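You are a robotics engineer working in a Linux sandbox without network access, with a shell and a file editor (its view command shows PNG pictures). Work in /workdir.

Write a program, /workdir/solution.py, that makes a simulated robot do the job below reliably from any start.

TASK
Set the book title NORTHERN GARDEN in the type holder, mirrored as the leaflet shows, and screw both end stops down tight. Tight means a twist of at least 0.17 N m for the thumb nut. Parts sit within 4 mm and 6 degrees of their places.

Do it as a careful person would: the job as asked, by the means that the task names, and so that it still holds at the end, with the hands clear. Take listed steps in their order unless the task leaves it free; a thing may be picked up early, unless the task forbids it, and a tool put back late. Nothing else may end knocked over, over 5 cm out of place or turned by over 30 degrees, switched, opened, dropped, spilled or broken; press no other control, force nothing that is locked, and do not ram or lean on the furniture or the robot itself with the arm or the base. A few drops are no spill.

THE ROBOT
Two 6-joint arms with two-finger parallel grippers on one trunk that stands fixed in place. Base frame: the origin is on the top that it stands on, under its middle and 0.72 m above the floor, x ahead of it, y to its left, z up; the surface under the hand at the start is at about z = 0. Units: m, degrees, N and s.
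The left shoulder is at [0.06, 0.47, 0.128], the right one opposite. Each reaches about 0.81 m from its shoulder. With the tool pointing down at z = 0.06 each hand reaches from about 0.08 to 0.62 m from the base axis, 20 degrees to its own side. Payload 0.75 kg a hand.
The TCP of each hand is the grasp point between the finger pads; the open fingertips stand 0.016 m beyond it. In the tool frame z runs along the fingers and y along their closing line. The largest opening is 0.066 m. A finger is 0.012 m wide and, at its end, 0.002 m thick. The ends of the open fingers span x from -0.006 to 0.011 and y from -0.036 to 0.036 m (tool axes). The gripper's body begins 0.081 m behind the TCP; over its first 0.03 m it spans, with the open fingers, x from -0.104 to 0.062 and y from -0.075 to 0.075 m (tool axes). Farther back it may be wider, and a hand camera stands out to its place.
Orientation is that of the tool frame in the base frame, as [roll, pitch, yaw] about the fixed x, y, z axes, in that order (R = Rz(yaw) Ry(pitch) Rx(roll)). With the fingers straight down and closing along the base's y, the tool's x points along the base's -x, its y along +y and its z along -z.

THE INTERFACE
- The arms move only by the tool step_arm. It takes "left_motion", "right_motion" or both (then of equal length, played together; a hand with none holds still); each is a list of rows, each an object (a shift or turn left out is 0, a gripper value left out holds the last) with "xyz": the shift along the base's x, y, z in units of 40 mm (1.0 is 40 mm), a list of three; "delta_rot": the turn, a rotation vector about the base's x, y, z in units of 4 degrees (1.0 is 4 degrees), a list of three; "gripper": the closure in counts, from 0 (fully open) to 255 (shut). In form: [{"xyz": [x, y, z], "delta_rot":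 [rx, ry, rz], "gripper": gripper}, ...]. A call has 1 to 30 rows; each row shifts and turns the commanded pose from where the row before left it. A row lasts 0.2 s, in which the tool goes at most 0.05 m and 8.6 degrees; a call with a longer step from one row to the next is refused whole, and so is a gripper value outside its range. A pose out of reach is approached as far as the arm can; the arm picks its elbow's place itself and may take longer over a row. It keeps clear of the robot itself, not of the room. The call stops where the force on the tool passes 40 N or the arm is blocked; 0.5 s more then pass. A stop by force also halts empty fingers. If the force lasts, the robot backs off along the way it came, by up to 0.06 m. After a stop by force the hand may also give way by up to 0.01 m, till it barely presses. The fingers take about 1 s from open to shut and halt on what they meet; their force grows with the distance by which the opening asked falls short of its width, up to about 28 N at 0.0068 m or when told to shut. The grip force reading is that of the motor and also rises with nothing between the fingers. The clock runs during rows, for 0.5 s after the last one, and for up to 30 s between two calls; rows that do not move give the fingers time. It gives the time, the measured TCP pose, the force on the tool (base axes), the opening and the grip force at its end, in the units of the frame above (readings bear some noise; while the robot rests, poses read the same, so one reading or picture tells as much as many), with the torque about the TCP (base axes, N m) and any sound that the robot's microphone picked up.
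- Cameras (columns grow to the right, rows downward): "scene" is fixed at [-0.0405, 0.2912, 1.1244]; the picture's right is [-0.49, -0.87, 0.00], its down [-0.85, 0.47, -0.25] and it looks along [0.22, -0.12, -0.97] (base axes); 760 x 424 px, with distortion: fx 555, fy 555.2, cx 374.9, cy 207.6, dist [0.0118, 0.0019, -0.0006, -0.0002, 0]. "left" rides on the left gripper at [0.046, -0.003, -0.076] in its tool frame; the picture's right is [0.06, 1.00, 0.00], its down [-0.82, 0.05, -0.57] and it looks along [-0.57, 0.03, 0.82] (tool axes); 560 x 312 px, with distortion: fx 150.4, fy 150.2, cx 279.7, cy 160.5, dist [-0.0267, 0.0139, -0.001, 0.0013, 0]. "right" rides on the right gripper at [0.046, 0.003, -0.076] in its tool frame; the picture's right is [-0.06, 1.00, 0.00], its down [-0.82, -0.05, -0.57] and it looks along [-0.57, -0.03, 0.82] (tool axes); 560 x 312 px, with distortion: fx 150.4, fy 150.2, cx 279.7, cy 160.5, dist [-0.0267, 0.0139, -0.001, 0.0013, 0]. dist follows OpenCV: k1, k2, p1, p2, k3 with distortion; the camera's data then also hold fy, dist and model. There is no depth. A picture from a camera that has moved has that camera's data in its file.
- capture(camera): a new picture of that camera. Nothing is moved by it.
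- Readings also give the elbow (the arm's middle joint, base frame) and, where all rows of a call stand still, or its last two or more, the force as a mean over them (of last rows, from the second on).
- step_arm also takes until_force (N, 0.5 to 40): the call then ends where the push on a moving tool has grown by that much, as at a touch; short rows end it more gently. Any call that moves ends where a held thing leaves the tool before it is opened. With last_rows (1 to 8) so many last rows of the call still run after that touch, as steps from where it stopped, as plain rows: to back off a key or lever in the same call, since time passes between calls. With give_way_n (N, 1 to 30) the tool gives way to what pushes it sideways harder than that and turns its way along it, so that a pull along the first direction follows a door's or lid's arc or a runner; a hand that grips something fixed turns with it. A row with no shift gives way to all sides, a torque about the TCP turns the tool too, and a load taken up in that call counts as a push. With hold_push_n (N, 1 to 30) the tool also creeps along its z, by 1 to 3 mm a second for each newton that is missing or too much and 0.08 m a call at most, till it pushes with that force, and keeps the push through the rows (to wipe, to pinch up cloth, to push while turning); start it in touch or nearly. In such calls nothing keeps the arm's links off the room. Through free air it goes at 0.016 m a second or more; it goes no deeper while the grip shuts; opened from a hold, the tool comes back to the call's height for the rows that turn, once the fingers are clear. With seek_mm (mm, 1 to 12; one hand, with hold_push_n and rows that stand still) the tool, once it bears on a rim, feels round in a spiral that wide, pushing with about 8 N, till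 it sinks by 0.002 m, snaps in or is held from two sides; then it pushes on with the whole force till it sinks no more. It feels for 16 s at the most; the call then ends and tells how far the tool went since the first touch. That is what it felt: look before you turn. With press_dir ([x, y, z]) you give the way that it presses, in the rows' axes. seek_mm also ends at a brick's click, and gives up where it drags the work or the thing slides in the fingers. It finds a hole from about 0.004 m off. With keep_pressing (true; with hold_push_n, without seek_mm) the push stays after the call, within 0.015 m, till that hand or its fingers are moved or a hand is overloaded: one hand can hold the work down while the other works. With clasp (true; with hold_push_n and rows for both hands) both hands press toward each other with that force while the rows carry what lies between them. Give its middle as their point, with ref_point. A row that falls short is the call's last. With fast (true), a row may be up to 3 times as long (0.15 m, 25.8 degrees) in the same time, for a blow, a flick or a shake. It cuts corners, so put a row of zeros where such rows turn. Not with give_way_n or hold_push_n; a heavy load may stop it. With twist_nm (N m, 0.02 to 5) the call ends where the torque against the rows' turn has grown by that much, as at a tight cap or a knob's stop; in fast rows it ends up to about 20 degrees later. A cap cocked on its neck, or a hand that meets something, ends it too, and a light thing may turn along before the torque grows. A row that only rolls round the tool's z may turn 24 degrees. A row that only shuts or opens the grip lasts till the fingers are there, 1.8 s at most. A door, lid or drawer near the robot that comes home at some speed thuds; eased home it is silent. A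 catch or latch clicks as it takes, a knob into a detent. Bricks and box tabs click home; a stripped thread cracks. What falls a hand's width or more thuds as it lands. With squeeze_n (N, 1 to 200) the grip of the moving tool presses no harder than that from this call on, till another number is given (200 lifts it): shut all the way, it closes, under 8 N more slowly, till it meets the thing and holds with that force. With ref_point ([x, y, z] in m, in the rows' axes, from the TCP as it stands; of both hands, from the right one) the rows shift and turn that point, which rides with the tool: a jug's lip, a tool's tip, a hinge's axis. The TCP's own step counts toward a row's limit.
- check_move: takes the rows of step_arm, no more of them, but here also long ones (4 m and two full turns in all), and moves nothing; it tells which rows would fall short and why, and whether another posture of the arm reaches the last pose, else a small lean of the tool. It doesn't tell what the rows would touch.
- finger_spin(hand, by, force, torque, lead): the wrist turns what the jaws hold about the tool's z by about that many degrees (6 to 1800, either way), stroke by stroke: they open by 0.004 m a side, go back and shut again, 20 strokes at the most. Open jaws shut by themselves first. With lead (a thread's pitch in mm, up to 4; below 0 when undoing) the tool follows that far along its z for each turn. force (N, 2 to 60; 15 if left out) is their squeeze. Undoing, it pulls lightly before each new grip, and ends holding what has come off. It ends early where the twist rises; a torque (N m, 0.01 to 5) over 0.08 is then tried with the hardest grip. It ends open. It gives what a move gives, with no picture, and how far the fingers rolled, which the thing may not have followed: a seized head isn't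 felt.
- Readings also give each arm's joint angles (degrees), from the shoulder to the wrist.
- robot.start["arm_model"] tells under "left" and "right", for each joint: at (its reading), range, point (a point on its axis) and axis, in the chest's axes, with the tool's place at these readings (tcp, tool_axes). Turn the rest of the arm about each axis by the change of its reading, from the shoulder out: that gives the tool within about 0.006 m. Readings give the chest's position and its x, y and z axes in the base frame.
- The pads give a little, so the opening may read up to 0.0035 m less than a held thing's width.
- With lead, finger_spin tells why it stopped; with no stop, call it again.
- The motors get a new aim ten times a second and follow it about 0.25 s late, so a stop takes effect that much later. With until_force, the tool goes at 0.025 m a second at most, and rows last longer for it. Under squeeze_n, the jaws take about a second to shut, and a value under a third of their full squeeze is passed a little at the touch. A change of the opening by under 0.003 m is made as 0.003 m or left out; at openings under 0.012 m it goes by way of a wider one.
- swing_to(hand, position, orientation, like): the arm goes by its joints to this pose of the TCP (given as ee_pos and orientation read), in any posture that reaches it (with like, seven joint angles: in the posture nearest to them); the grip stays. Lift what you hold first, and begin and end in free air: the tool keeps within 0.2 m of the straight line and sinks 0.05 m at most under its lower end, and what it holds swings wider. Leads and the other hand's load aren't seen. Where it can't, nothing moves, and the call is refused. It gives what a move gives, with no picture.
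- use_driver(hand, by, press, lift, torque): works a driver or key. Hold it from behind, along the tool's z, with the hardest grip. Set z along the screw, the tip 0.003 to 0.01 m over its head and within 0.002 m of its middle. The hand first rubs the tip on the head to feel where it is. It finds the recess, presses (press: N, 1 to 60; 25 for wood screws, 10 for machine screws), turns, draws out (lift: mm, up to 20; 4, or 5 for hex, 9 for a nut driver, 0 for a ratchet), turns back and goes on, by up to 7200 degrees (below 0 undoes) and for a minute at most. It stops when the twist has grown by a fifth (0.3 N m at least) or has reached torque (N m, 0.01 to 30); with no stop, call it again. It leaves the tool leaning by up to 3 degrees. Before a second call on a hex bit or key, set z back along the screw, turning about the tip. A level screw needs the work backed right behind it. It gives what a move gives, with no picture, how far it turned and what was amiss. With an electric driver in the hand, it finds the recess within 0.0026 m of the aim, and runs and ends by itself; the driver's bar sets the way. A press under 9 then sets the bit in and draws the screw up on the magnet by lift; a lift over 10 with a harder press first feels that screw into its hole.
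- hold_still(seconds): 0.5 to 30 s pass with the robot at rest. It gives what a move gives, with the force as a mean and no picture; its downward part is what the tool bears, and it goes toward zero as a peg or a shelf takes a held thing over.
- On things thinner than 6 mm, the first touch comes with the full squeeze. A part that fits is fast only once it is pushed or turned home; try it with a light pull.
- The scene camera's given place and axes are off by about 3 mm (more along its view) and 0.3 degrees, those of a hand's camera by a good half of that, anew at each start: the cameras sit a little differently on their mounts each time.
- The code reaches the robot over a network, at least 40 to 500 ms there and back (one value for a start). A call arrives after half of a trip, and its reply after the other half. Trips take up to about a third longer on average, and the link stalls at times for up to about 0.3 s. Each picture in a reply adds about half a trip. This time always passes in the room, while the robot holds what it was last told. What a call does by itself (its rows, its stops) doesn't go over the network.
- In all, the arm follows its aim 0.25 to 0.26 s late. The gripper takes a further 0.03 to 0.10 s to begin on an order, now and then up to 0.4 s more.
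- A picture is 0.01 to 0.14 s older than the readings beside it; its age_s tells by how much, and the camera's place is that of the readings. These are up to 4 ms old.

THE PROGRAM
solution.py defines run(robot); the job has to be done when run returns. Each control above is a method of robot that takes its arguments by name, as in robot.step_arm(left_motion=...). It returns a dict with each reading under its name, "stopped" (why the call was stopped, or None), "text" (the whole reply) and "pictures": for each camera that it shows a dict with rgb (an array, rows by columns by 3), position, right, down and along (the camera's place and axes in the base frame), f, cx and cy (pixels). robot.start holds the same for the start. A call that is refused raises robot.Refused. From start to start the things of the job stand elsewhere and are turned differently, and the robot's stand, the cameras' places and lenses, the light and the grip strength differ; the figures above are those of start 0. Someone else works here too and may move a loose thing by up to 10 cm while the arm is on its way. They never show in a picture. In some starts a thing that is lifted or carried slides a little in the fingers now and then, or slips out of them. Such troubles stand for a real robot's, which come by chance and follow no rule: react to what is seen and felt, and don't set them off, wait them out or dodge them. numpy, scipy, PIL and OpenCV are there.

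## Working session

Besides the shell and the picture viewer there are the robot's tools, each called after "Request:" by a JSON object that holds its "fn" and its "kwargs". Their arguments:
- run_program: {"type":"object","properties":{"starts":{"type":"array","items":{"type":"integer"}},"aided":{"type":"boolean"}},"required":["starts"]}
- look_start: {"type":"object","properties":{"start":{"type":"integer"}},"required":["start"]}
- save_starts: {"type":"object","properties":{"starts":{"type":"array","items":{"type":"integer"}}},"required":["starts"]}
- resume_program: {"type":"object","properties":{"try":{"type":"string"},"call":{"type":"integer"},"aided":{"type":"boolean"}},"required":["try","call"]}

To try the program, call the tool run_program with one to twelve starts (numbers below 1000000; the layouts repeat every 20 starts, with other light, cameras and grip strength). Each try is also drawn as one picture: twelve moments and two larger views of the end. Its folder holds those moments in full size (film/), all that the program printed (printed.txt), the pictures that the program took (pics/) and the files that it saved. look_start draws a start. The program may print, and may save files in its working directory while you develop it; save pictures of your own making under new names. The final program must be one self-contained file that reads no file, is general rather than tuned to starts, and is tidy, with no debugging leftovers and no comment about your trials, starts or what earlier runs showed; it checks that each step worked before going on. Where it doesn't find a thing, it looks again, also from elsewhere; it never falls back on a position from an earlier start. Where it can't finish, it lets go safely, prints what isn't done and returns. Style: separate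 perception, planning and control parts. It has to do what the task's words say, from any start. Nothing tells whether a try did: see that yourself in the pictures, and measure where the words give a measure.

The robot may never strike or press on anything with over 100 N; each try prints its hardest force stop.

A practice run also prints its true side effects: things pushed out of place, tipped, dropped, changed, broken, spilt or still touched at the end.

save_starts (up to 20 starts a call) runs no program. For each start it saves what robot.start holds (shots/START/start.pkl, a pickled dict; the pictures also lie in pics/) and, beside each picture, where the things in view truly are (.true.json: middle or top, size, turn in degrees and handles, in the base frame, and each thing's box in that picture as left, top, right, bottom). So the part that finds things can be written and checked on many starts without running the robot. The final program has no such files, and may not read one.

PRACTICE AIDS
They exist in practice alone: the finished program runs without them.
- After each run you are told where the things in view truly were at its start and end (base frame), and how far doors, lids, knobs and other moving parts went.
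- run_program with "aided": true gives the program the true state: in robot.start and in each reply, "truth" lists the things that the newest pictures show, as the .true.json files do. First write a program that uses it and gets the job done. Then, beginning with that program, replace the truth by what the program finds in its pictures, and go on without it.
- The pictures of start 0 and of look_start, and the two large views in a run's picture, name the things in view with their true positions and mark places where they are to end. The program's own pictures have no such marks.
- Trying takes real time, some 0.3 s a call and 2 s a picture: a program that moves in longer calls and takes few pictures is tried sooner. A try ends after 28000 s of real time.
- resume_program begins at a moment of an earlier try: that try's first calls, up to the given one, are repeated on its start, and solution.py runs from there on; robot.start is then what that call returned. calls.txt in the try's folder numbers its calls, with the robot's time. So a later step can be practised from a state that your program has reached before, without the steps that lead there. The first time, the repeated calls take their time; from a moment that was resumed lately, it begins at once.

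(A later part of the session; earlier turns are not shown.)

```bash
cd /workdir; sed -n 262,296p src/d_view.py; cat src/e_world.py
```

```text
    def read(self, view, camera, place):
        """The letter near a place: its name, pose, correlation and lead over the next best."""
        offsets = np.arange(-self.HALF - self.SHIFT, self.HALF + self.SHIFT + 1.0)
        x, y = np.meshgrid(offsets, offsets)
        patch = view.sample(view.project(apply(inverse(camera), np.stack([x, y, 0 * x], axis=2) + place))).mean(axis=2)
        size = 2 * self.HALF + 1
        windows = np.lib.stride_tricks.sliding_window_view(patch, (size, size)).reshape(-1, size * size)
        contrast = np.sqrt(np.maximum(windows ** 2 @ self.masks.T - (windows @ self.masks.T) ** 2, 15.0 ** 2))
        scores = np.max([windows @ faces.T for faces in self.faces], axis=0) / contrast
        window, kind = np.unravel_index(scores.argmax(), scores.shape)
        ranks = np.sort(scores.max(axis=0).reshape(len(LETTERS), -1).max(axis=1))
        row, column = np.array(divmod(window, 2 * self.SHIFT + 1)) - self.SHIFT
        name, yaw = self.kinds[kind]
        return name, frame(place[0] + column, place[1] + row, place[2] - LETTER_HEIGHT, yaw), ranks[-1], ranks[-1] - ranks[-2]


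class Finder:
    """Proposes things that stand on the tray in one picture."""

    def __init__(self, view, camera, reader):
        self.view, self.camera, self.back, self.reader = view, camera, inverse(camera), reader

    def top_view(self, z, known=None):
        """The picture as a map of the plane at height z, one pixel to the mm."""
        eye = self.camera[:3, 3]
        offsets = np.arange(-1.0, 1.0, 1 / (1.15 * (eye[2] - z)))[:, None] * 1.15 * (eye[2] - z)
        x, y = np.broadcast_arrays(eye[0] + offsets.T, eye[1] + offsets)
        places = np.stack([x, y, np.full(x.shape, z)], axis=2)
        pixels = self.view.project(apply(self.back, places))
        valid = self.view.clear(pixels) & (np.hypot(offsets, offsets.T) < 1.15 * (eye[2] - z))
        if known is not None:
            valid &= self.view.sample(pixels, known) == 0
        return places, self.view.sample(pixels), valid



class Thing:
    """A part with its pose in its parent: the room (None), the holder or a hand."""

    def __init__(self, shape):
        self.shape, self.name = shape, shape.name
        self.parent, self.anchor, self.slot = None, np.eye(4), None
        self.seen, self.missed, self.sharpest = 1, 0, np.inf


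class Hand:
    """What is known of one arm: its readings, and where its errors sit in the filter."""

    # Joint offsets, sag of shoulder and elbow, the foot's place, a drift, the camera's mount.
    ERRORS = np.r_[[2.0 * DEG] * 6, [1.0 * DEG] * 2, [3.0] * 3, [0.5] * 3, [0.15 * DEG] * 3, [2.0] * 3, [0.2 * DEG] * 3]
    DRIFT, MOUNT = slice(11, 17), slice(17, 23)

    def __init__(self, start, side, first):
        self.side, self.chain = side, Chain(start, side)
        self.slot = slice(first, first + len(self.ERRORS))
        self.mount = inverse(read_pose(start, side)) @ View.given_pose(start["pictures"][side])
        self.fingers = [Thing(finger_shape(sign)) for sign in (1, -1)]
        self.last_look, self.knows_holder = None, False
        self.note(start)

    def note(self, reply):
        self.read = read_pose(reply, self.side)
        joints = np.radians(reply[self.side + "_joint angles"])[Chain.USED]
        exact = self.chain.solve(self.read, joints)
        self.joints = joints if exact is None else exact
        self.opening = 1000 * reply[self.side + "_grip_width"]
        self.force = np.array(reply[self.side + "_ft_force"])
        self.torque = np.array(reply[self.side + "_ft_torque"])


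class World:
    """A Kalman filter over the arms' errors and the poses of all things seen so far."""

    VAGUE = 6.0    # a thing whose place is less certain than this could be taken for another

    def __init__(self, start):
        self.hands = {side: Hand(start, side, k * len(Hand.ERRORS)) for k, side in enumerate(SIDES)}
        self.state = np.zeros(2 * len(Hand.ERRORS))
        self.spread = np.diag(np.r_[Hand.ERRORS, Hand.ERRORS] ** 2)
        self.things, self.holder, self.reader = [], None, GlyphReader()
        self.ground = []    # places at which parts stood at first
        self.lost = []      # names and last poses of parts that have gone missing

    # ------------------------------------------------------------------ poses

    def tool(self, hand, joints):
        """Where the tool truly is at these read joints, and its motion for each joint."""
        errors = self.state[hand.slot]
        joints = joints + errors[:6]
        joints[1:3] += errors[6:8] * self.levers(hand, joints)
        pose, motions = hand.chain.forward(joints)
        shift = frame(*errors[8:11])
        return shift @ pose @ step(errors[Hand.DRIFT]), adjoint(shift) @ motions

    @staticmethod
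    def levers(hand, joints):
        pose, motions = hand.chain.forward(joints)
        return (adjoint(frame(*-pose[:3, 3])) @ motions)[2, 1:3] / 400 + [1.0, 0.7]

    def located(self, item):
        """The pose of a hand or thing, and its motion about the origin for each state entry."""
        slopes = np.zeros((6, len(self.state)))
        if item is None:
            return np.eye(4), slopes
        if isinstance(item, Hand):
            pose, motions = self.tool(item, item.joints)
            slopes[:, item.slot][:, :17] = np.c_[motions, motions[:, 1:3] * self.levers(item, item.joints),
                                                 np.eye(6)[:, :3], adjoint(pose)]
            return pose, slopes
        pose, slopes = self.located(item.parent)
        return self.attached(pose @ item.anchor, slopes, item.slot)

    def attached(self, pose, slopes, slot):
        if slot is not None:
            slopes = slopes.copy()
            slopes[:, slot] += adjoint(pose)
            pose = pose @ step(self.state[slot])
        return pose, slopes

    def camera(self, hand):
        pose, slopes = self.located(hand)
        first = hand.slot.start
        return self.attached(pose @ hand.mount, slopes, slice(first + Hand.MOUNT.start, first + Hand.MOUNT.stop))

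    def pose(self, item, within=None):
        return inverse(self.located(within)[0]) @ self.located(item)[0]

    def relative(self, camera, thing):
        """A thing's pose in the camera's frame, and its motion in its own axes."""
        pose, slopes = self.located(thing)
        return inverse(camera[0]) @ pose, adjoint(inverse(pose)) @ (slopes - camera[1])

    def doubt(self, camera, thing):
        """How uncertain a thing's place is, as seen from the camera."""
        slopes = self.relative(camera, thing)[1][:2]
        return np.sqrt(np.linalg.eigvalsh(slopes @ self.spread @ slopes.T)[-1])

    def scene(self, without=None):
        """The shapes and poses of the things that are not in a hand."""
        return [(t.shape, self.pose(t)) for t in self.things if t is not without and not isinstance(t.parent, Hand)]

    # ------------------------------------------------------------------ bookkeeping

    def put(self, thing, parent, anchor, spread):
        """Enters a thing, or says anew where it is in its parent."""
        if thing.slot is None:
            thing.slot = slice(len(self.state), len(self.state) + 6)
            self.state, self.spread = np.pad(self.state, (0, 6)), np.pad(self.spread, (0, 6))
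        if thing not in self.things:
            self.things.append(thing)
        thing.parent, thing.anchor, thing.missed = parent, anchor, 0
        self.state[thing.slot] = self.spread[thing.slot, :] = self.spread[:, thing.slot] = 0
        self.spread[thing.slot, thing.slot] = spread
        return thing

    def turn(self, thing, angle):
        """Counts a symmetric part as turned by an angle under which it looks the same."""
        change = adjoint(frame(yaw=-angle))
        thing.anchor = thing.anchor @ frame(yaw=angle)
        self.state[thing.slot] = change @ self.state[thing.slot]
        self.spread[thing.slot, :] = change @ self.spread[thing.slot, :]
        self.spread[:, thing.slot] = self.spread[:, thing.slot] @ change.T

    def loosen(self, thing, spread):
        self.spread[thing.slot, thing.slot] += spread

    def forget(self, thing):
        if thing.seen > 1:
            self.lost.append((thing.shape.upright.name, self.pose(thing)))
        keep = np.r_[:thing.slot.start, thing.slot.stop:len(self.state)]
        self.state, self.spread = self.state[keep], self.spread[np.ix_(keep, keep)]
        self.things.remove(thing)
        for other in self.things:
            if other.slot.start > thing.slot.start:
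                other.slot = slice(other.slot.start - 6, other.slot.stop - 6)
        thing.slot = None

    def loose(self, name=None):
        """The parts that stand on the tray."""
        return [t for t in self.things if t.parent is None and t is not self.holder and name in (None, t.name)]

    def fallen(self):
        return [t for t in self.loose() if t.shape is not t.shape.upright]

    def found(self, name, pose):
        """Strikes the nearest missing part of that name off the list; tells whether there was one."""
        entries = [k for k, (missing, _) in enumerate(self.lost) if missing == name]
        if entries:
            del self.lost[min(entries, key=lambda k: np.linalg.norm((self.lost[k][1] - pose)[:3, 3]))]
        return bool(entries)

    def held(self, hand):
        return next((t for t in self.things if t.parent is hand), None)

    def age(self, hand):
        """The arm's drift is renewed with the way it has come since it last looked."""
        if hand.last_look is not None:
            way = difference(hand.read, hand.last_look)
            kept = np.exp(-(np.linalg.norm(way[:3]) + 100 * np.linalg.norm(way[3:]) + 3) / 150)
            entries = np.arange(hand.slot.start, hand.slot.stop)[Hand.DRIFT]
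            self.state[entries] *= kept
            self.spread[entries, :] *= kept
            self.spread[:, entries] *= kept
            self.spread[entries, entries] += (1 - kept ** 2) * Hand.ERRORS[Hand.DRIFT] ** 2
        hand.last_look = hand.read

    # ------------------------------------------------------------------ looking

    def observe(self, hand, picture, discover=False):
        """Takes in a picture; gives the sightings of all things that were in view."""
        exact = hand.chain.solve(View.given_pose(picture) @ inverse(hand.mount), hand.joints)
        if exact is not None:
            hand.joints, hand.read = exact, hand.chain.forward(exact)[0]
        self.age(hand)
        view = self.view = View(picture)
        for finger, sign in zip(hand.fingers, (1, -1)):
            finger.parent, finger.anchor = hand, frame(y=sign * hand.opening / 2)
            view.block(apply(self.relative(self.camera(hand), finger)[0], finger.shape.hull))
        for thing in self.things:
            if thing.parent is None:
                self.loosen(thing, spreads(0.03, 0.03, 0, 0, 0, 0.02))
        if not hand.knows_holder or self.holder.missed:
            self.spot_holder(hand, view)
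        sightings = self.match(hand, view, self.things + ([] if self.held(hand) else hand.fingers))
        self.update(hand, {t: s for t, s in sightings.items() if self.good(s)})
        again = self.match(hand, view, [t for t in self.things if not self.good(sightings.get(t))], wide=True)
        self.update(hand, {t: s for t, s in again.items() if self.good(s)})
        sightings.update(again)
        for thing, sighting in sightings.items():
            if self.good(sighting):
                thing.seen, thing.missed = thing.seen + 1, 0
            elif sighting.plain and sighting.quality < 0.75 * self.least(thing):
                thing.missed += 1
        for thing in self.loose():
            if thing.missed >= min(thing.seen, 2):
                self.forget(thing)
                discover = True
            elif thing.name in LETTERS and self.good(sightings.get(thing)):
                self.read_again(hand, thing, sightings[thing])
        if discover:
            sightings.update(self.discover(hand, view))
        return sightings

    @staticmethod
    def least(thing):
        return 0.3 if thing.name.startswith("fallen") else {"holder": 0.42, "stop": 0.42}.get(thing.name, 0.53)

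    def good(self, sighting):
        return sighting is not None and sighting.quality > self.least(sighting.shape)

    def match(self, hand, view, things, wide=False):
        camera = self.camera(hand)
        places = {t: self.relative(camera, t) for t in self.things + hand.fingers}
        sightings = {}
        for thing in things:
            relative, slopes = places[thing]
            if self.doubt(camera, thing) > self.VAGUE:
                continue
            near = [(t.shape, places[t][0]) for t in self.things if t is not thing and
                    (self.holder in (t, thing) or t.parent is hand or np.linalg.norm((places[t][0] - relative)[:3, 3]) < 75)]
            sighting = Sighting(view, thing.shape, relative, near)
            if not sighting.usable or (thing is not self.holder and sighting.share < 0.3):
                continue
            spread = slopes @ self.spread @ slopes.T + spreads(0.25, 0.25, 0.1, 0.1, 0.1, 0.2)
            if wide:
                spread += self.upset(thing)
            sighting.search(spread)
            sighting = Sighting(view, thing.shape, sighting.relative, [
                (shape, sighting.relative @ inverse(relative) @ pose) for shape, pose in near if not wide] or near)
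            if sighting.usable:
                sightings[thing] = sighting.refine(2 * spread)
        return sightings

    def upset(self, thing):
        """How far a thing may have shifted unnoticed."""
        if isinstance(thing.parent, Hand):
            return spreads(0.3, 2, 2, 6, 0.5, 0.5)
        if thing.parent is not None:
            return spreads(0.3, 1.5, 0, 0, 0, 1)
        return spreads(4, 4, 0, 0, 0, 2) if thing is self.holder else spreads(2.5, 2.5, 0, 0, 0, 5)

    def update(self, hand, sightings):
        """An iterated Kalman step; a thing that disagrees with the rest is taken to have shifted."""
        prior, doubted = self.state.copy(), set()
        while sightings:
            self.state = prior.copy()
            for _ in range(3):
                camera = self.camera(hand)
                stiffness, pull, strain = np.zeros_like(self.spread), np.zeros_like(prior), {}
                for thing, sighting in sightings.items():
                    relative, slopes = self.relative(camera, thing)
                    own_stiffness, own_pull, cost = sighting.equations(relative)
                    stiffness += slopes.T @ own_stiffness @ slopes
                    pull += slopes.T @ own_pull
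                    if thing.slot is not None and thing not in doubted:
                        own = self.spread[thing.slot, thing.slot] + spreads(*[0.15] * 6)
                        change = (self.state - prior)[thing.slot]
                        strain[thing] = cost - sighting.cost + change @ np.linalg.solve(own, change)
                posterior = np.linalg.solve(np.eye(len(prior)) + self.spread @ stiffness, self.spread)
                self.state = prior + posterior @ (pull + stiffness @ (self.state - prior))
            worst = max(strain, key=strain.get, default=None)
            if worst is None or strain[worst] < 60:
                self.spread = (posterior + posterior.T) / 2
                return
            doubted.add(worst)
            self.loosen(worst, self.upset(worst))

    def read_again(self, hand, thing, sighting):
        """Checks a letter's name whenever it is seen better than before."""
        if sighting.share > 0.9 and sighting.grain < 0.85 * thing.sharpest:
            thing.sharpest = sighting.grain
            place = apply(self.pose(thing), (0, 0, LETTER_HEIGHT))
            name, pose, score, _ = self.reader.read(sighting.view, self.camera(hand)[0], place)
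            turn = wrap(heading(pose) - heading(self.pose(thing)), np.pi if name in "HNO" else 2 * np.pi)
            if score > 0.8 and (name != thing.name or abs(turn) > 30 * DEG):
                thing.shape, thing.name = LETTERS[name], name
                self.put(thing, None, pose, spreads(1.5, 1.5, 0, 0, 0, 5))

    def spot_holder(self, hand, view):
        """Looks for the holder anywhere in the picture, by way of its dots."""
        finder = Finder(view, self.camera(hand)[0], self.reader)
        best = max((s for s in finder.holders() if s.quality > 0.5 and s.share > 0.25), key=lambda s: s.quality, default=None)
        if best is not None:
            if self.holder is None or self.holder.missed:
                self.holder = self.enter(self.holder or Thing(SHAPES["holder"]), finder.camera @ best.relative)
            self.update(hand, {self.holder: best})
            hand.knows_holder = True

    def discover(self, hand, view):
        """Enters the parts in the picture that are not known yet."""
        camera = self.camera(hand)[0]
        finder, found = Finder(view, camera, self.reader), {}
        doubts = {thing: self.doubt(self.camera(hand), thing) for thing in self.loose()}
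        known = np.zeros_like(view.blocked)
        for thing in self.things:
            corners = apply(inverse(camera) @ self.pose(thing), thing.shape.corners)
            if corners[:, 2].max() > 25:
                cv2.fillConvexPoly(known, cv2.convexHull(np.clip(view.project(corners), -3000, 3000).astype(np.int32)), 1)
        for sighting in sorted(finder.parts(known), key=lambda s: -s.quality):
            shape, pose = sighting.shape, camera @ sighting.relative
            twin = any(thing.name == shape.name and np.linalg.norm((self.pose(thing) - pose)[:2, 3]) < 3 * doubt
                       for thing, doubt in doubts.items())
            if not twin and room(self.scene(), apply(pose, shape.boxes.mean(axis=1))).min() > 5:
                thing = self.enter(Thing(shape), pose)
                found[thing] = sighting
                if self.found(shape.name, pose):
                    thing.seen = 2
        self.update(hand, found)
        return found

    def enter_fallen(self, name, pose):
        self.put(Thing(FALLEN[name]), None, pose, spreads(1, 1, 1, 3, 3, 3)).seen = 2
        self.found(name, pose)

    def enter(self, thing, pose):
        return self.put(thing, None, frame(*pose[:2, 3], TRAY, heading(pose)), spreads(30, 30, 0, 0, 0, 15))
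```

```bash
cd /workdir; cat src/f_plan.py src/g_arm.py
```

```text
# ============================================================================ planning

ROWS = {1: "NORTHERN", -1: SPACER + "GARDEN"[::-1] + SPACER}   # far and near row, each from its closed end
TRAVEL = 112.0        # height of the TCP at which a held part clears everything
GRIP_DEPTH = 8.5
STROKE = 100.0        # degrees; the fingers stay clear of the stop's upright
TWIST = 0.28          # N m as read, which holds some friction of the wrist
ROW_NAMES = {1: "far", -1: "near"}
SYMMETRIC = "HNO" + SPACER
SPARES = set(LETTERS) - set("".join(ROWS.values()))


def viewpoints(side, sweep):
    """Poses from which a hand's camera covers its half of the table; each sweep has other ones."""
    sign = 1 if side == "left" else -1
    x, y, z = ((0, 0, 120), (-25, 60, 100), (20, -45, 105))[sweep % 3]
    grid = [(240, 70), (300, 40), (360, 50), (360, 280), (300, 280), (240, 280), (180, 280), (180, 110)]
    return [pointing_down(x + along, sign * (y + across), z) for along, across in grid]


def parking(side):
    return pointing_down(250, 330 if side == "left" else -330, 200)


def slots():
    """Row, place in the row, name and distance from the closed end of each sort, in order."""
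    for row, names in ROWS.items():
        ends = np.cumsum([SHAPES[name].width for name in names])
        for index, name in enumerate(names):
            yield row, index, name, ends[index] - SHAPES[name].width / 2


def seat(row, distance):
    """The pose in the holder of a sort whose middle is that far from the row's closed end."""
    return frame(row * ROW_OFFSET, row * (distance - ROW_END), ROW_FLOOR)


def stud(row, height):
    """A pose on a row's stud, turned as its end stop must be."""
    return frame(row * ROW_OFFSET, row * STUD_OFFSET, height, 0 if row > 0 else np.pi)


def grasp(shape, yaw, row):
    """The tool's pose on a part that is meant for a row."""
    if shape.name == "nut":
        return pointing_down(0, 0, NUT_HEIGHT - 8 + FINGER_TIP, yaw)
    along, tips = (-14.0, 2.0) if shape.name == "stop" else (2.0 * row, shape.height - GRIP_DEPTH)
    return pointing_down(0, along, tips + FINGER_TIP, yaw) @ frame(-PAD_MIDDLE)


def grasps(shape, row):
    return [grasp(shape, yaw, row) for yaw in (90 * DEG, -90 * DEG)]


def strayed(pose, home):
    return np.linalg.norm((pose - home)[:2, 3]) > 30 or abs(wrap(heading(pose) - heading(home))) > 18 * DEG


def spare_turn(shape, pose, goal):
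    """The turn under which a standing part looks the same and faces most like its goal."""
    turn = wrap(heading(goal) - heading(pose))
    return turn if shape.name == "nut" else np.pi * (shape.name in SYMMETRIC and abs(turn) > 90 * DEG)


def widest_opening(scene, tool, grip):
    """How far the jaws can open at a grasp without meeting another thing; 0 if there is no room."""
    return next((min(grip + extra, 66) for extra in (16, 11, 6) if room(scene, apply(tool, finger_bulk(grip + extra))).min() > 2), 0)


def pitched(degrees):
    """The tool's turn about its closing line that lowers the camera's side."""
    return tipped(0, -degrees)


def stations(place, azimuth, close):
    """Tool poses from which the camera sees a place from one side, the best first."""
    for turn, (pitch, radius, height) in itertools.product((0, 20, -20, 40, -40), ((22, 35, 42), (22, 35, 58), (0, 65, 68))
                                                           if close else ((0, 45, 85),)):
        way = azimuth + turn * DEG
        yield pointing_down(*place + (radius * np.cos(way), radius * np.sin(way), height), way + np.pi) @ pitched(pitch)


class Space:
    """Where there is room for the hand and for a part, with that part taken out of the scene."""

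    PITCHES = (-32, 42)   # beyond these the hand's body comes too near the tray

    def __init__(self, world, thing=None):
        self.scene, self.hull = world.scene(thing), cv2.boxPoints(cv2.minAreaRect(np.array(world.ground, np.float32)))
        self.fixed = [entry for entry in self.scene if entry[0].name == "holder"]
        self.shape = thing.shape.upright if thing else None

    def outreach(self, tool):
        """How far the hand stands out, low down, beyond the parts, where other things may be."""
        corners = apply(tool, list(itertools.product((-104, 62), (-75, 75), (-81, -130))))
        return max(0, *(-cv2.pointPolygonTest(self.hull, (x, y), True) - 25 - 0.7 * z for x, y, z in corners))

    def holds_hand(self, tool, opening):
        points = apply(tool, hand_bulk(opening))
        return points[:, 2].min() > TRAY + 15 and room(self.scene, points).min() > 10

    def places(self, spacing):
        """Places on the tray, among the parts that were seen there, with plenty of room for the part."""
        left, top, width, height = cv2.boundingRect(self.hull)
        places = np.array([(x, y, TRAY + 4) for x in range(left, left + width, spacing) for y in range(top, top + height, spacing)
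                           if cv2.pointPolygonTest(self.hull, (x, y), False) >= 0])
        return places[room(self.scene, places) > np.linalg.norm(np.ptp(self.shape.corners, axis=0)[:2]) / 2 + 14, :2]

    def rest(self, hold):
        """The best posture in which the part can be let go from a hold: its rank, the lean, and the tool's pitches."""
        options = [(9, 0, 0, 0)]
        for rank, axis in self.shape.rests:
            x, _, z = -axis @ hold[:3, :3]
            level = np.arctan2(x, z) / DEG
            pitch = np.clip(level, *self.PITCHES)
            lean = np.arccos(min(x * np.sin(pitch * DEG) + z * np.cos(pitch * DEG), 1)) / DEG
            if lean < self.shape.lean:
                options.append((rank, lean, pitch, level))
        return min(options)

    def stand(self, hold, pitch, place, yaw):
        """The pose of the held part when it touches the tray at a place."""
        pose = pointing_down(0, 0, 0, yaw) @ pitched(pitch) @ inverse(hold)
        return frame(*place - apply(pose, self.shape.middle)[:2], TRAY - apply(pose, self.shape.corners)[:, 2].min()) @ pose

    def pinches(self, pose, worst=2):
        """The holds on the part in a pose from which it can be set down at that rank or better.

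        Each comes with its cost, its width and the opening for it, the cheapest first.
        """
        floor, options = min(apply(pose, self.shape.corners)[:, 2].min(), TRAY), []
        for (middle, axis, grip), sign, pitch, depth in itertools.product(
                self.shape.handles, (1, -1), (0, -14, 14, -25, 28, *self.PITCHES), (2, -3)):
            across = sign * pose[:3, :3] @ axis
            if abs(across[2]) > 0.6:
                continue
            tool, ahead = frame(*apply(pose, middle)), np.cross(Z, across) / np.hypot(*across[:2])
            tool[:3, :3] = np.c_[ahead, across, np.cross(ahead, across)]
            tool = tool @ pitched(pitch) @ frame(-PAD_MIDDLE, 0, depth - FINGER_TIP)
            hold, fingers = inverse(pose) @ tool, apply(tool, finger_bulk(grip + 7))
            rank, lean, last_pitch, _ = self.rest(hold)
            if (rank > worst or fingers[:, 2].min() < floor + 1.5 or room(self.fixed + [(self.shape, pose)], fingers).min() < 1
                    or not self.holds_hand(tool, grip + 16)):
                continue
            opening = widest_opening(self.scene, tool, grip)
            cost = (300 * rank + 2 * lean + 0.8 * abs(pitch) + 0.3 * abs(last_pitch) + 0.5 * max(pitch, 0) - 5 * depth
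                    + 100 * abs(across[2]) + 8 * self.outreach(tool) + (5 * (grip + 16 - opening) if opening else 700))
            options.append((cost, hold, grip, opening or grip + 7))
        return sorted(options, key=lambda option: option[0])


class Planner:
    """Chooses arms, grasps and places. Of two arms that would do, the one at work is preferred."""

    def __init__(self, world, arms, active):
        self.world, self.arms, self.active = world, sorted(arms, key=lambda arm: arm is not active), active

    def tour(self, place, azimuths, close):
        """The arm that can look at a place from the most sides, and its poses for that."""
        space, tours = Space(self.world), []
        for arm in self.arms:
            poses = [next((pose for pose in stations(place, azimuth, close) if space.outreach(pose) <= 25
                           and room(space.scene, apply(pose, finger_bulk(66))).min() > 10
                           and space.holds_hand(pose, 66) and arm.reaches(pose)), None) for azimuth in azimuths]
            tours.append((arm, sorted((pose for pose in poses if pose is not None), key=lambda pose: arm.solve(pose)[5],
                                      reverse=bool(arm.hand.joints[5] > 0))))
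        return max(tours, key=lambda tour: len(tour[1]))

    def routes(self, start, goal, holds):
        """The arms and grasps that can take a part from one pose to another, each with its cost."""
        for arm, hold in itertools.product(self.arms, holds):
            tools = [start @ hold, goal @ hold]
            if all(arm.reaches(tool) for tool in tools):
                reach = sum(np.linalg.norm(tool[:2, 3] - arm.chain.shoulder[:2]) for tool in tools)
                yield reach + 100 * abs(arm.solve(tools[1])[5]) + 60 * (arm is not self.active), arm, hold

    def deliveries(self, thing, pose, goal, row):
        """The arms and grasps that can take a standing part from a pose straight to its goal."""
        scene, shape = self.world.scene(thing), thing.shape.upright
        pose = pose @ frame(yaw=spare_turn(shape, pose, goal))
        return self.routes(pose, goal, [hold for hold in grasps(shape, row) if widest_opening(scene, pose @ hold, shape.grip)])

    def choice(self, name, goal, row):
        """The part, arm and grasp that serve best to bring a part of that name to the goal, or None."""
        options = [(cost, thing, arm, hold) for thing in self.world.loose(name)
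                   for cost, arm, hold in self.deliveries(thing, self.world.pose(thing), goal, row)]
        return min(options, key=lambda option: option[0])[1:] if options else None

    def stretch(self, places):
        """How far the farther arm has to reach to each place."""
        return np.max([np.linalg.norm(places - arm.chain.shoulder[:2], axis=1) for arm in self.arms], axis=0)

    def shift(self, thing, cost=None, useful=None):
        """An arm, a pinch and a pose to set the part down in that leave it better off, or None.

        Places are tried in the order of `cost`. If the part then stands, `useful` tells whether
        that pose will do; if it does not, it must be fit for tipping up.
        """
        space, pose = Space(self.world, thing), self.world.pose(thing)
        places = space.places(10 if cost else 20)
        places = places[np.argsort(cost(places) if cost else np.linalg.norm(places - pose[:2, 3], axis=1))][:25]
        pinches = ((arm, pinch) for pinch in space.pinches(pose) for arm in self.arms if arm.reaches(pose @ pinch[1]))
        for arm, (_, hold, grip, opening) in itertools.islice(pinches, 12):
            rank, _, pitch, level = space.rest(hold)
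            for place, turn in itertools.product(places, sorted(range(-150, 181, 30), key=abs)):
                yaw = heading(pose @ hold @ DOWN) + turn * DEG
                stand, settled = (space.stand(hold, angle, place, yaw) for angle in (pitch, level))
                if space.outreach(stand @ hold) or not space.holds_hand(stand @ hold, grip + 12) or not arm.reaches(stand @ hold):
                    continue
                if (any(arm.reaches(settled @ pinch[1]) for pinch in space.pinches(settled, rank - 1)[:2]) if rank
                        else not useful or useful(settled)):
                    trace("--- shift", thing.name, arm.side, pose[:3, 3], pose[2, :3], "rank", rank, "pitch", np.arcsin(-(pose @ hold)[2, 0]) / DEG, pitch, level, "open", grip, opening, "to", place, turn)
                    return arm, (hold, grip, opening), stand
        return None

    def resting_place(self, arm, thing):
        """A pose on the tray, near by, in which the arm can leave the part that it holds, or None."""
        space, hold = Space(self.world, thing), self.world.pose(arm.hand, thing)
        places = space.places(10)
        cost = np.linalg.norm(places - arm.chain.shoulder[:2], axis=1) + 2 * np.linalg.norm(places - arm.pose[:2, 3], axis=1)
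        stands = (space.stand(hold, space.rest(hold)[2], place, heading(arm.pose @ DOWN) + turn * DEG)
                  for turn in (0, 45, -45, 90, -90) for place in places[np.argsort(cost)])
        return next((stand for stand in stands if space.holds_hand(stand @ hold, 40) and arm.reaches(stand @ hold)), None)


# ============================================================================ control


class Trouble(Exception):
    """A step did not work out."""


class Arm:
    """Moves one hand to true poses, allowing for the sag and the friction of its joints."""

    SLACK = np.radians([0.17, 1.0, 0.47, 0.13, 0.17, 0.17])
    SCATTER = np.radians([0.04, 0.15, 0.08, 0.08, 0.08, 0.05])
    SWING = 76.0 * DEG    # a wider swing of the shoulder would bring the arm too near the trunk
    BEND = 20.0 * DEG     # a straighter wrist would have to spin

    def __init__(self, robot, world, side):
        self.robot, self.world, self.side = robot, world, side
        self.hand = world.hands[side]
        self.chain, self.stopped = self.hand.chain, None
        self.command = self.chain.solve(pointing_down(*self.hand.read[:3, 3] + [0, 0, 8]), self.hand.joints)

    @property
    def pose(self):
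        return self.world.tool(self.hand, self.hand.joints)[0]

    def solve(self, goal, near=None):
        """Joint readings at which the tool is truly at the goal, or None."""
        return self.chain.solve(goal, self.chain.guess(goal) if near is None else near, lambda q: self.world.tool(self.hand, q))

    def reaches(self, goal):
        """Whether the tool can get to the goal from above, with the joints clear of their ends."""
        low, high = self.chain.range.T + np.radians([2, 3, 8, 2, 2, 2]) * [[1], [-1]]
        high[0], low[4] = self.SWING, self.BEND
        for height in (0, max(TRAVEL - goal[2, 3], 0)):
            joints = self.solve(raised(goal, height))
            if joints is None or (joints < low).any() or (joints > high).any():
                return False
        return True

    def balance(self, joints):
        """The command under which the joints would rest there without friction."""
        pose, motions = self.chain.forward(joints)
        shoulder, elbow = (adjoint(frame(*-pose[:3, 3])) @ motions)[2, 1:3] / 400
        return joints + np.radians([0, 1.45 * shoulder - 0.5 * elbow, 0.5 * elbow, 0, 0, 0])

    def note(self, reply):
        self.hand.note(reply)
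        self.reply, self.stopped = reply, reply["stopped"]
        if self.stopped:
            self.command = self.hand.joints
        elif "out of reach" in reply["text"]:
            self.command, self.stopped = self.balance(self.hand.joints), "out of reach"

    def send(self, commands, opening=None, **options):
        rows, last = [], self.chain.forward(self.command)[0]
        for command in commands:
            pose = self.chain.forward(command)[0]
            change, last = difference(pose, last), pose
            count = int(max(1, np.ceil(np.linalg.norm(change[:3]) / 48), np.ceil(np.linalg.norm(change[3:]) / (8.4 * DEG))))
            rows += [{"xyz": (change[:3] / count / 40).tolist(), "delta_rot": (change[3:] / count / 4 / DEG).tolist()}
                     for _ in range(count)]
        if opening is not None:
            rows[0]["gripper"] = self.counts(opening)
        self.command = commands[-1]
        for first in range(0, len(rows), 30):
            self.note(self.robot.step_arm(**{self.side + "_motion": rows[first:first + 30]}, **options))
            if self.stopped:
                break

    def route(self, poses, speed):
        """Joint readings along straight lines through the poses, a row apart."""
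        path, last = [self.hand.joints], self.pose
        for goal in poses:
            start = path[-1]
            end = self.solve(goal, start if np.linalg.norm(difference(goal, last) / [60, 60, 60, 0.3, 0.3, 0.3]) < 2 else None)
            if end is None:
                raise Trouble("a place is out of reach")
            way = goal[:3, 3] - last[:3, 3]
            turn = abs((end - start)[[0, 5]] @ self.chain.axes[[0, 5], 2]) + np.linalg.norm(goal[:3, 2] - last[:3, 2])
            count = int(np.ceil(max(np.linalg.norm(way) / speed, turn / min(7.5 * DEG, speed * DEG), 1)))
            for share in np.arange(1, count) / count:
                joints = start + share * (end - start)
                between = self.world.tool(self.hand, joints)[0]
                between[:3, 3] = last[:3, 3] + share * way
                exact = self.solve(between, joints)
                path.append(joints if exact is None else exact)
            path.append(end)
            last = goal
        return path

    def follow(self, poses, speed=30.0, free=True, opening=None):
        """Goes through the poses at `speed` mm a row. Where a free move ends tells where the command lies."""
        path = self.route(poses, speed)
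        senses = np.clip(np.diff(path, axis=0) / (0.03 * DEG), -1, 1)
        commands = [self.balance(joints) + sense * self.SLACK for joints, sense in zip(path, [senses[0], *senses])]
        self.send(commands + commands[-1:] * 3, opening)
        if free and not self.stopped:
            self.command = self.command - 0.8 * (path[-1] - self.hand.joints)

    def error(self, goal, tolerance):
        """The way to the goal in the tool's axes, in units of the tolerance (mm and degrees)."""
        return difference(inverse(self.pose) @ goal, np.eye(4)) / (np.array(tolerance) * [1, 1, 1, DEG, DEG, DEG])

    def settle(self, goal, tolerance, tries=6):
        """Corrects the pose in free air, with as few joints as will do."""
        scale = np.array(tolerance) * [1, 1, 1, DEG, DEG, DEG]
        for _ in range(tries):
            error = self.error(goal, tolerance)
            if np.abs(error).max() < 1:
                return True
            start = self.hand.joints
            pose, motions = self.world.tool(self.hand, start)
            slopes = adjoint(inverse(pose)) @ motions / scale[:, None]
            options = []
            for used in itertools.product((1, 0), repeat=6):
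                change = np.linalg.lstsq(slopes * used, error, rcond=None)[0] * used
                options.append((np.sum((slopes @ change - error) ** 2) + np.sum((slopes * self.SCATTER * used) ** 2), change))
            change = min(options[:-1], key=lambda option: option[0])[1]
            sense = np.sign(change)
            self.send([self.balance(start + change) + sense * self.SLACK] * 4)
            if self.stopped or self.hand.force[2] > 18:
                return False
            miss = start + change - self.hand.joints
            stuck = (sense != 0) & ((self.hand.joints - start) * sense < 0.25 * np.abs(change))
            self.command = self.command - np.where(stuck, sense * np.maximum(np.abs(miss), 0.3 * self.SLACK), 0.8 * miss)
        return np.abs(self.error(goal, tolerance)).max() < 1

    def travel(self, goal, opening=None):
        """Up, across and down to the goal."""
        here = self.pose
        way = [raised(pose, TRAVEL - pose[2, 3]) for pose in (here, goal) if pose[2, 3] < TRAVEL - 4]
        self.follow(way + [goal], opening=opening)
        if self.stopped:
            raise Trouble("the arm was stopped on its way: " + self.stopped)

    def park(self):
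        goal = parking(self.side)
        if np.linalg.norm((self.pose - goal)[:3, 3]) > 40:
            self.travel(goal)

    def rise(self):
        """Straight up to the travel height from anywhere, or as far as the arm gets."""
        count = int(max(TRAVEL - self.pose[2, 3], 0) // 8)
        self.note(self.robot.step_arm(**{self.side + "_motion": [{"xyz": [0, 0, 0.2]}] * count + [{"xyz": [0, 0, 0]}] * 2}))
        self.command = self.balance(self.hand.joints)

    def grip(self, opening):
        self.send([self.command] * 3, opening)

    def roll(self, angle, rate, opening=None, sink=0.0, **options):
        """Sets the jaws, then turns the wrist clockwise by an angle at `rate` degrees a row."""
        count = int(np.ceil(abs(angle) / rate))
        axis = self.chain.forward(self.command)[0][:3, 2]
        rows = [] if opening is None else [{"gripper": self.counts(opening)}]
        rows += [{"xyz": (axis * sink / count / 40).tolist(), "delta_rot": (axis * angle / count / 4).tolist()}] * count
        turned = self.command + np.radians([0, 0, 0, 0, 0, angle * np.sign(self.chain.axes[5] @ self.chain.tool[:3, 2])])
        self.command = self.chain.solve(self.chain.forward(turned)[0] @ frame(z=sink), turned)
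        self.note(self.robot.step_arm(**{self.side + "_motion": rows}, **options))

    @staticmethod
    def counts(opening):
        return int(np.clip(round(255 * (1 - opening / 66)), 0, 255))

    def look(self, discover=False):
        return self.world.observe(self.hand, self.robot.capture(camera=self.side)["pictures"][self.side], discover)
```

```bash
cd /workdir; sed -n 1,290p src/h_job.py
```

```text
class Delivery:
    """A held part on its way to a place in the holder. Offsets are poses relative to that place."""

    def __init__(self, arm, thing, place):
        self.arm, self.world, self.thing, self.place = arm, arm.world, thing, place

    def tool(self, offset):
        return self.world.pose(self.world.holder) @ self.place @ offset @ self.world.pose(self.arm.hand, self.thing)

    @property
    def offset(self):
        return inverse(self.place) @ self.world.pose(self.thing, self.world.holder)

    def check_grip(self):
        if self.arm.hand.opening < self.thing.shape.grip - 4:
            raise Trouble("a part slipped out of the fingers")

    def look(self):
        self.check_grip()
        seen = self.arm.look()
        trace("  look", *(f"{t.name[:2]}{s.quality:.2f}" for t, s in seen.items() if t in (self.thing, self.world.holder)), difference(self.world.pose(self.thing, self.arm.hand), self.thing.anchor) / [1, 1, 1, DEG, DEG, DEG])
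        if not self.world.good(seen.get(self.world.holder)):
            self.world.holder.missed = 1
            raise Trouble("the holder is not where it was")
        if not self.world.good(seen.get(self.thing)):
            raise Trouble("a part has shifted in the fingers")

    def bring(self, offset, height):
        """Carries the part to a safe height above the offset, and looks."""
        self.arm.travel(self.tool(raised(offset, height)))
        self.look()
        self.arm.settle(self.tool(raised(offset, height - 3)), (2, 2, 6, 1, 1, 1.5))

    def aim(self, offset, tolerance):
        """Takes the part to just above the place, looks, and corrects."""
        self.arm.follow([self.tool(raised(offset, 1.5))], speed=6)
        self.look()
        self.arm.settle(self.tool(offset), tolerance, tries=8)
        self.report("aimed")
        return np.abs(self.arm.error(self.tool(offset), tolerance)).max() < 2

    def push(self, *offsets, speed=2.0):
        """Moves through the offsets as far as the holder allows; gives the height reached."""
        self.arm.follow([self.tool(offset) for offset in offsets], speed, free=False)
        self.check_grip()
        self.world.loosen(self.world.holder, spreads(0.5, 0.5, 0, 0, 0, 0.25))
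        self.world.loosen(self.thing, spreads(0.1, 0.3, 0.3, 1, 0.3, 0.3))
        self.report("pushed")
        return self.offset[2, 3]

    def lift(self, height):
        self.arm.follow([raised(self.arm.pose, height - self.offset[2, 3])], speed=5)

    def release(self, spread):
        self.arm.follow([raised(self.arm.pose, 0.3)], free=False, opening=self.thing.shape.grip + 10)
        self.world.put(self.thing, self.world.holder, self.place, spread)

    def inspect(self, height):
        """Lifts the hand off the part and makes sure, from up to three heights, that it sits in its place."""
        for way in (height, 12, 12):
            self.arm.follow([raised(self.arm.pose, way)], speed=8)
            seen = self.arm.look()
            self.report("left")
            trace("  quality", seen[self.thing].quality if self.thing in seen else None, self.world.pose(self.world.holder)[:2, 3], heading(self.world.pose(self.world.holder)) / DEG)
            if self.world.good(seen.get(self.thing)) and np.abs(self.offset[:3, 3]).max() < 3.5:
                return
        self.world.forget(self.thing)
        raise Trouble("a part does not sit in its place")

    def report(self, tag):
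        trace(" ", tag, difference(self.offset, np.eye(4)) / [1, 1, 1, DEG, DEG, DEG], self.arm.hand.force, self.arm.stopped)


class Handler:
    """Finds the loose parts, takes them up and puts them down, and deals with those that fall."""

    def __init__(self, robot):
        self.world = World(robot.start)
        self.arms = {side: Arm(robot, self.world, side) for side in SIDES}
        self.active, self.sweeps = self.arms["left"], 0
        self.stuck = set()    # fallen parts that there was no way to stand up
        self.homes = {}       # where the spare letters stood before a part fell near them

    @property
    def plan(self):
        return Planner(self.world, self.arms.values(), self.active)

    def use(self, arm):
        """Makes room for an arm."""
        for other in self.arms.values():
            if other is not arm:
                other.park()
        self.active = arm
        return arm

    # ------------------------------------------------------------------ finding

    def survey(self):
        """Looks over the whole table, yielding the arm after each picture."""
        self.sweeps += 1
        for arm in self.plan.arms:
            for pose in viewpoints(self.use(arm).side, self.sweeps - 1):
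                if arm.reaches(pose):
                    self.get_bearings(arm)
                    arm.travel(pose, opening=66)
                    arm.look(discover=True)
                    yield arm

    def circle(self, place, first=0.0, close=False):
        """Looks at a place from four sides, yielding the arm after each picture."""
        arm, poses = self.plan.tour(place, first + np.arange(4) * np.pi / 2, close)
        for pose in poses:
            self.use(arm).travel(pose, opening=66)
            arm.look(discover=True)
            yield arm

    def get_bearings(self, arm):
        """An arm that has not seen the holder yet first looks at its dots, from up to three places."""
        world, holder = self.world, self.world.holder
        if holder is not None and not arm.hand.knows_holder:
            dots = apply(world.pose(holder), (DOT_X, DOT_Y, 0))
            poses = (pointing_down(dots[0] + x, dots[1] + y * np.sign(arm.chain.shoulder[1] - dots[1]), 130)
                     for y in range(0, 300, 25) for x in (60, 90))
            for pose in itertools.islice((pose for pose in poses if arm.reaches(raised(pose, 60))), 3):
                if not arm.hand.knows_holder:
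                    arm.travel(pose, opening=66)
                    arm.look(discover=True)

    def find_holder(self):
        def found():
            return self.world.holder is not None and not self.world.holder.missed

        if not found() and not any(found() for _ in self.survey()):
            raise Trouble("the holder is not to be seen")

    def search(self, name, place=None):
        """Looks for a part round a place, or everywhere; it may stand or have fallen over."""
        world, hunt, before = self.world, Hunt(name), set(self.world.loose(name))

        def stands(tour):
            for arm in tour:
                if set(world.loose(name)) - before:
                    return True
                hunt.add(world.view, world.camera(arm.hand)[0], world.scene())
            return False

        if stands(self.survey() if place is None else self.circle(np.r_[place[:2], TRAY + 11])):
            return
        for place in (hunt.places(np.mean(world.ground, axis=0), 480) if place is None else hunt.places(place, 150))[:8]:
            pose, edges, colour = hunt.fit(place)
            place = apply(pose, hunt.shape.middle)
            trace("  candidate", place, edges, colour)
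            if edges < 0.4 or colour < 0 or room(world.scene(), place) < 4:
                continue
            x, y = pose[:2, np.abs(pose[2, :3]).argmin()]
            if stands(self.circle(place, np.arctan2(y, x), close=True)):
                return
            pose, edges, _ = max((hunt.fit(place) for _ in range(3)), key=lambda fit: fit[1] + 0.35 * fit[2])
            trace("  fitted", apply(pose, hunt.shape.middle), pose[2, :3], edges, _)
            if edges > 0.48 and room(world.scene(), apply(pose, hunt.shape.middle)) > 4:
                kind = name
                if name in LETTERS:
                    kind, pose = hunt.read(pose, {name} | {missing for missing, _ in world.lost if missing in LETTERS})
                world.enter_fallen(kind, pose)
                if kind == name:
                    return

    def gather(self):
        """Finds the parts that have gone missing, stands up those that have fallen, and puts spare ones back."""
        world = self.world
        for _ in range(16):
            fallen = [thing for thing in world.fallen() if thing not in self.stuck]
            if fallen:
                if not self.shift(fallen[0]):
                    trace("STUCK", fallen[0].name, world.pose(fallen[0])[:3, 3], world.pose(fallen[0])[2, :3])
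                    self.stuck.add(fallen[0])
            elif world.lost:
                entry = world.lost[0]
                trace("--- search", repr(entry[0]), entry[1][:3, 3])
                self.search(entry[0], entry[1][:3, 3])
                world.lost = [other for other in world.lost if other is not entry]
            elif self.homes:
                name, home = next(iter(self.homes.items()))
                for thing in world.loose(name)[:1]:
                    if strayed(world.pose(thing), home):
                        self.shift(thing, lambda places: np.linalg.norm(places - home[:2, 3], axis=1), lambda pose: not strayed(pose, home))
                del self.homes[name]

    # ------------------------------------------------------------------ taking

    def fetch(self, name, place, row):
        """Gives the delivery of a part of that name, which a hand then holds."""
        world = self.world
        self.find_holder()
        if not world.loose(name):
            self.stuck.clear()
            self.gather()
        if not world.loose(name):
            self.search(name)
            self.gather()
        if not world.loose(name):
            raise Trouble("the part is not to be found, or cannot be stood up")
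        goal = world.pose(world.holder) @ place
        if not self.plan.choice(name, goal, row):
            self.relay(name, goal, row)
        choice = self.plan.choice(name, goal, row)
        if not choice:
            raise Trouble("the part is out of reach")
        thing, arm, hold = choice
        trace("---", name, arm.side, world.pose(thing)[:2, 3])
        world.turn(thing, spare_turn(thing.shape, world.pose(thing), goal))
        grip = thing.shape.grip
        self.pick(self.use(arm), thing, hold, grip, widest_opening(world.scene(thing), world.pose(thing) @ hold, grip))
        return Delivery(arm, thing, place)

    def relay(self, name, goal, row):
        """Sets a part down where an arm that reaches the goal can take it."""
        world, plan = self.world, self.plan
        for thing in sorted(world.loose(name), key=lambda thing: np.linalg.norm((world.pose(thing) - goal)[:2, 3])):
            if self.shift(thing, lambda places: 4 * plan.stretch(places) + np.linalg.norm(places - world.pose(thing)[:2, 3], axis=1),
                          lambda pose: any(plan.deliveries(thing, pose, goal, row))):
                self.gather()
                return

    def shift(self, thing, cost=None, useful=None):
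        """Moves a part to a better place, tipping it toward upright; tells whether there was a way."""
        way = self.plan.shift(thing, cost, useful)
        if way:
            arm, pinch, stand = way
            self.pick(self.use(arm), thing, *pinch)
            self.put_down(arm, stand)
        return bool(way)

    def pick(self, arm, thing, hold, grip, opening):
        world, name = self.world, thing.name

        def above(height):
            pose = world.pose(thing)
            top = apply(pose, thing.shape.corners)[:, 2].max() + 1
            return raised(pose @ hold, top + height - apply(pose @ hold, finger_bulk(opening))[:, 2].min())

        def look():
            seen = arm.look(discover=True)
            trace("  see", seen[thing].quality if thing in seen else None)
            if not world.good(seen.get(thing)) or thing.name != name:
                if thing.name == name and thing.slot is not None:
                    world.forget(thing)
                raise Trouble("a part is not where it was")

        def fits():
            return widest_opening(world.scene(thing), world.pose(thing) @ hold, grip) >= opening

        fitted = fits()
        arm.travel(above(14), opening=opening)
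        look()
        if np.abs(arm.error(above(12), (2, 2, 7, 1, 1, 2))).max() > 1:
            arm.settle(above(9), (2, 2, 7, 1, 1, 2))
            look()
        if fitted and not fits():
            raise Trouble("another part is in the fingers' way")
        pose = world.pose(thing)
        arm.follow([pose @ hold], speed=6)
        arm.settle(pose @ hold, (1.0, 2, 1.2, 1, 1, 2), tries=3)
        trace("  grasp", arm.error(pose @ hold, [1] * 6), arm.hand.force)
        arm.grip(0)
        trace("  width", arm.hand.opening, grip)
        width = arm.hand.opening + PAD_GIVE
        on_its_side = name == SPACER and grip == SORT_LENGTH and abs(width - SPACER_HEIGHT) < abs(width - grip) - 0.2
        if on_its_side or abs(width - grip) > (2 if thing.shape is thing.shape.upright else 7):
            arm.grip(opening)
            world.forget(thing)
            if on_its_side and width > grip - 2:
                world.enter_fallen(name, pose @ frame(z=SORT_LENGTH / 2) @ tipped(0, 90) @ frame(z=-SPACER_HEIGHT / 2))
            raise Trouble("the fingers did not get the part as it was seen")
        world.put(thing, arm.hand, world.pose(thing, arm.hand), spreads(1.5, 0.7, 0.7, 1.5, 1, 2))

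    def put_down(self, arm, stand):
        """Sets the held part on the tray in a pose, and looks at it."""
        world, thing = self.world, self.world.held(arm.hand)
        arm.travel(raised(stand, 35) @ world.pose(arm.hand, thing))
        arm.look()
        hold = world.pose(arm.hand, thing)
        arm.follow([raised(stand, 5) @ hold], speed=6)
        arm.follow([raised(stand, -1.5) @ hold], speed=2, free=False)
        trace("  put", arm.error(stand @ hold, [1] * 6), arm.hand.force, arm.hand.opening)
        arm.follow([raised(arm.pose, 0.3)], free=False, opening=min(arm.hand.opening + 14, 66))
        world.forget(thing)
        arm.follow([raised(arm.pose, 35)], speed=8)
```

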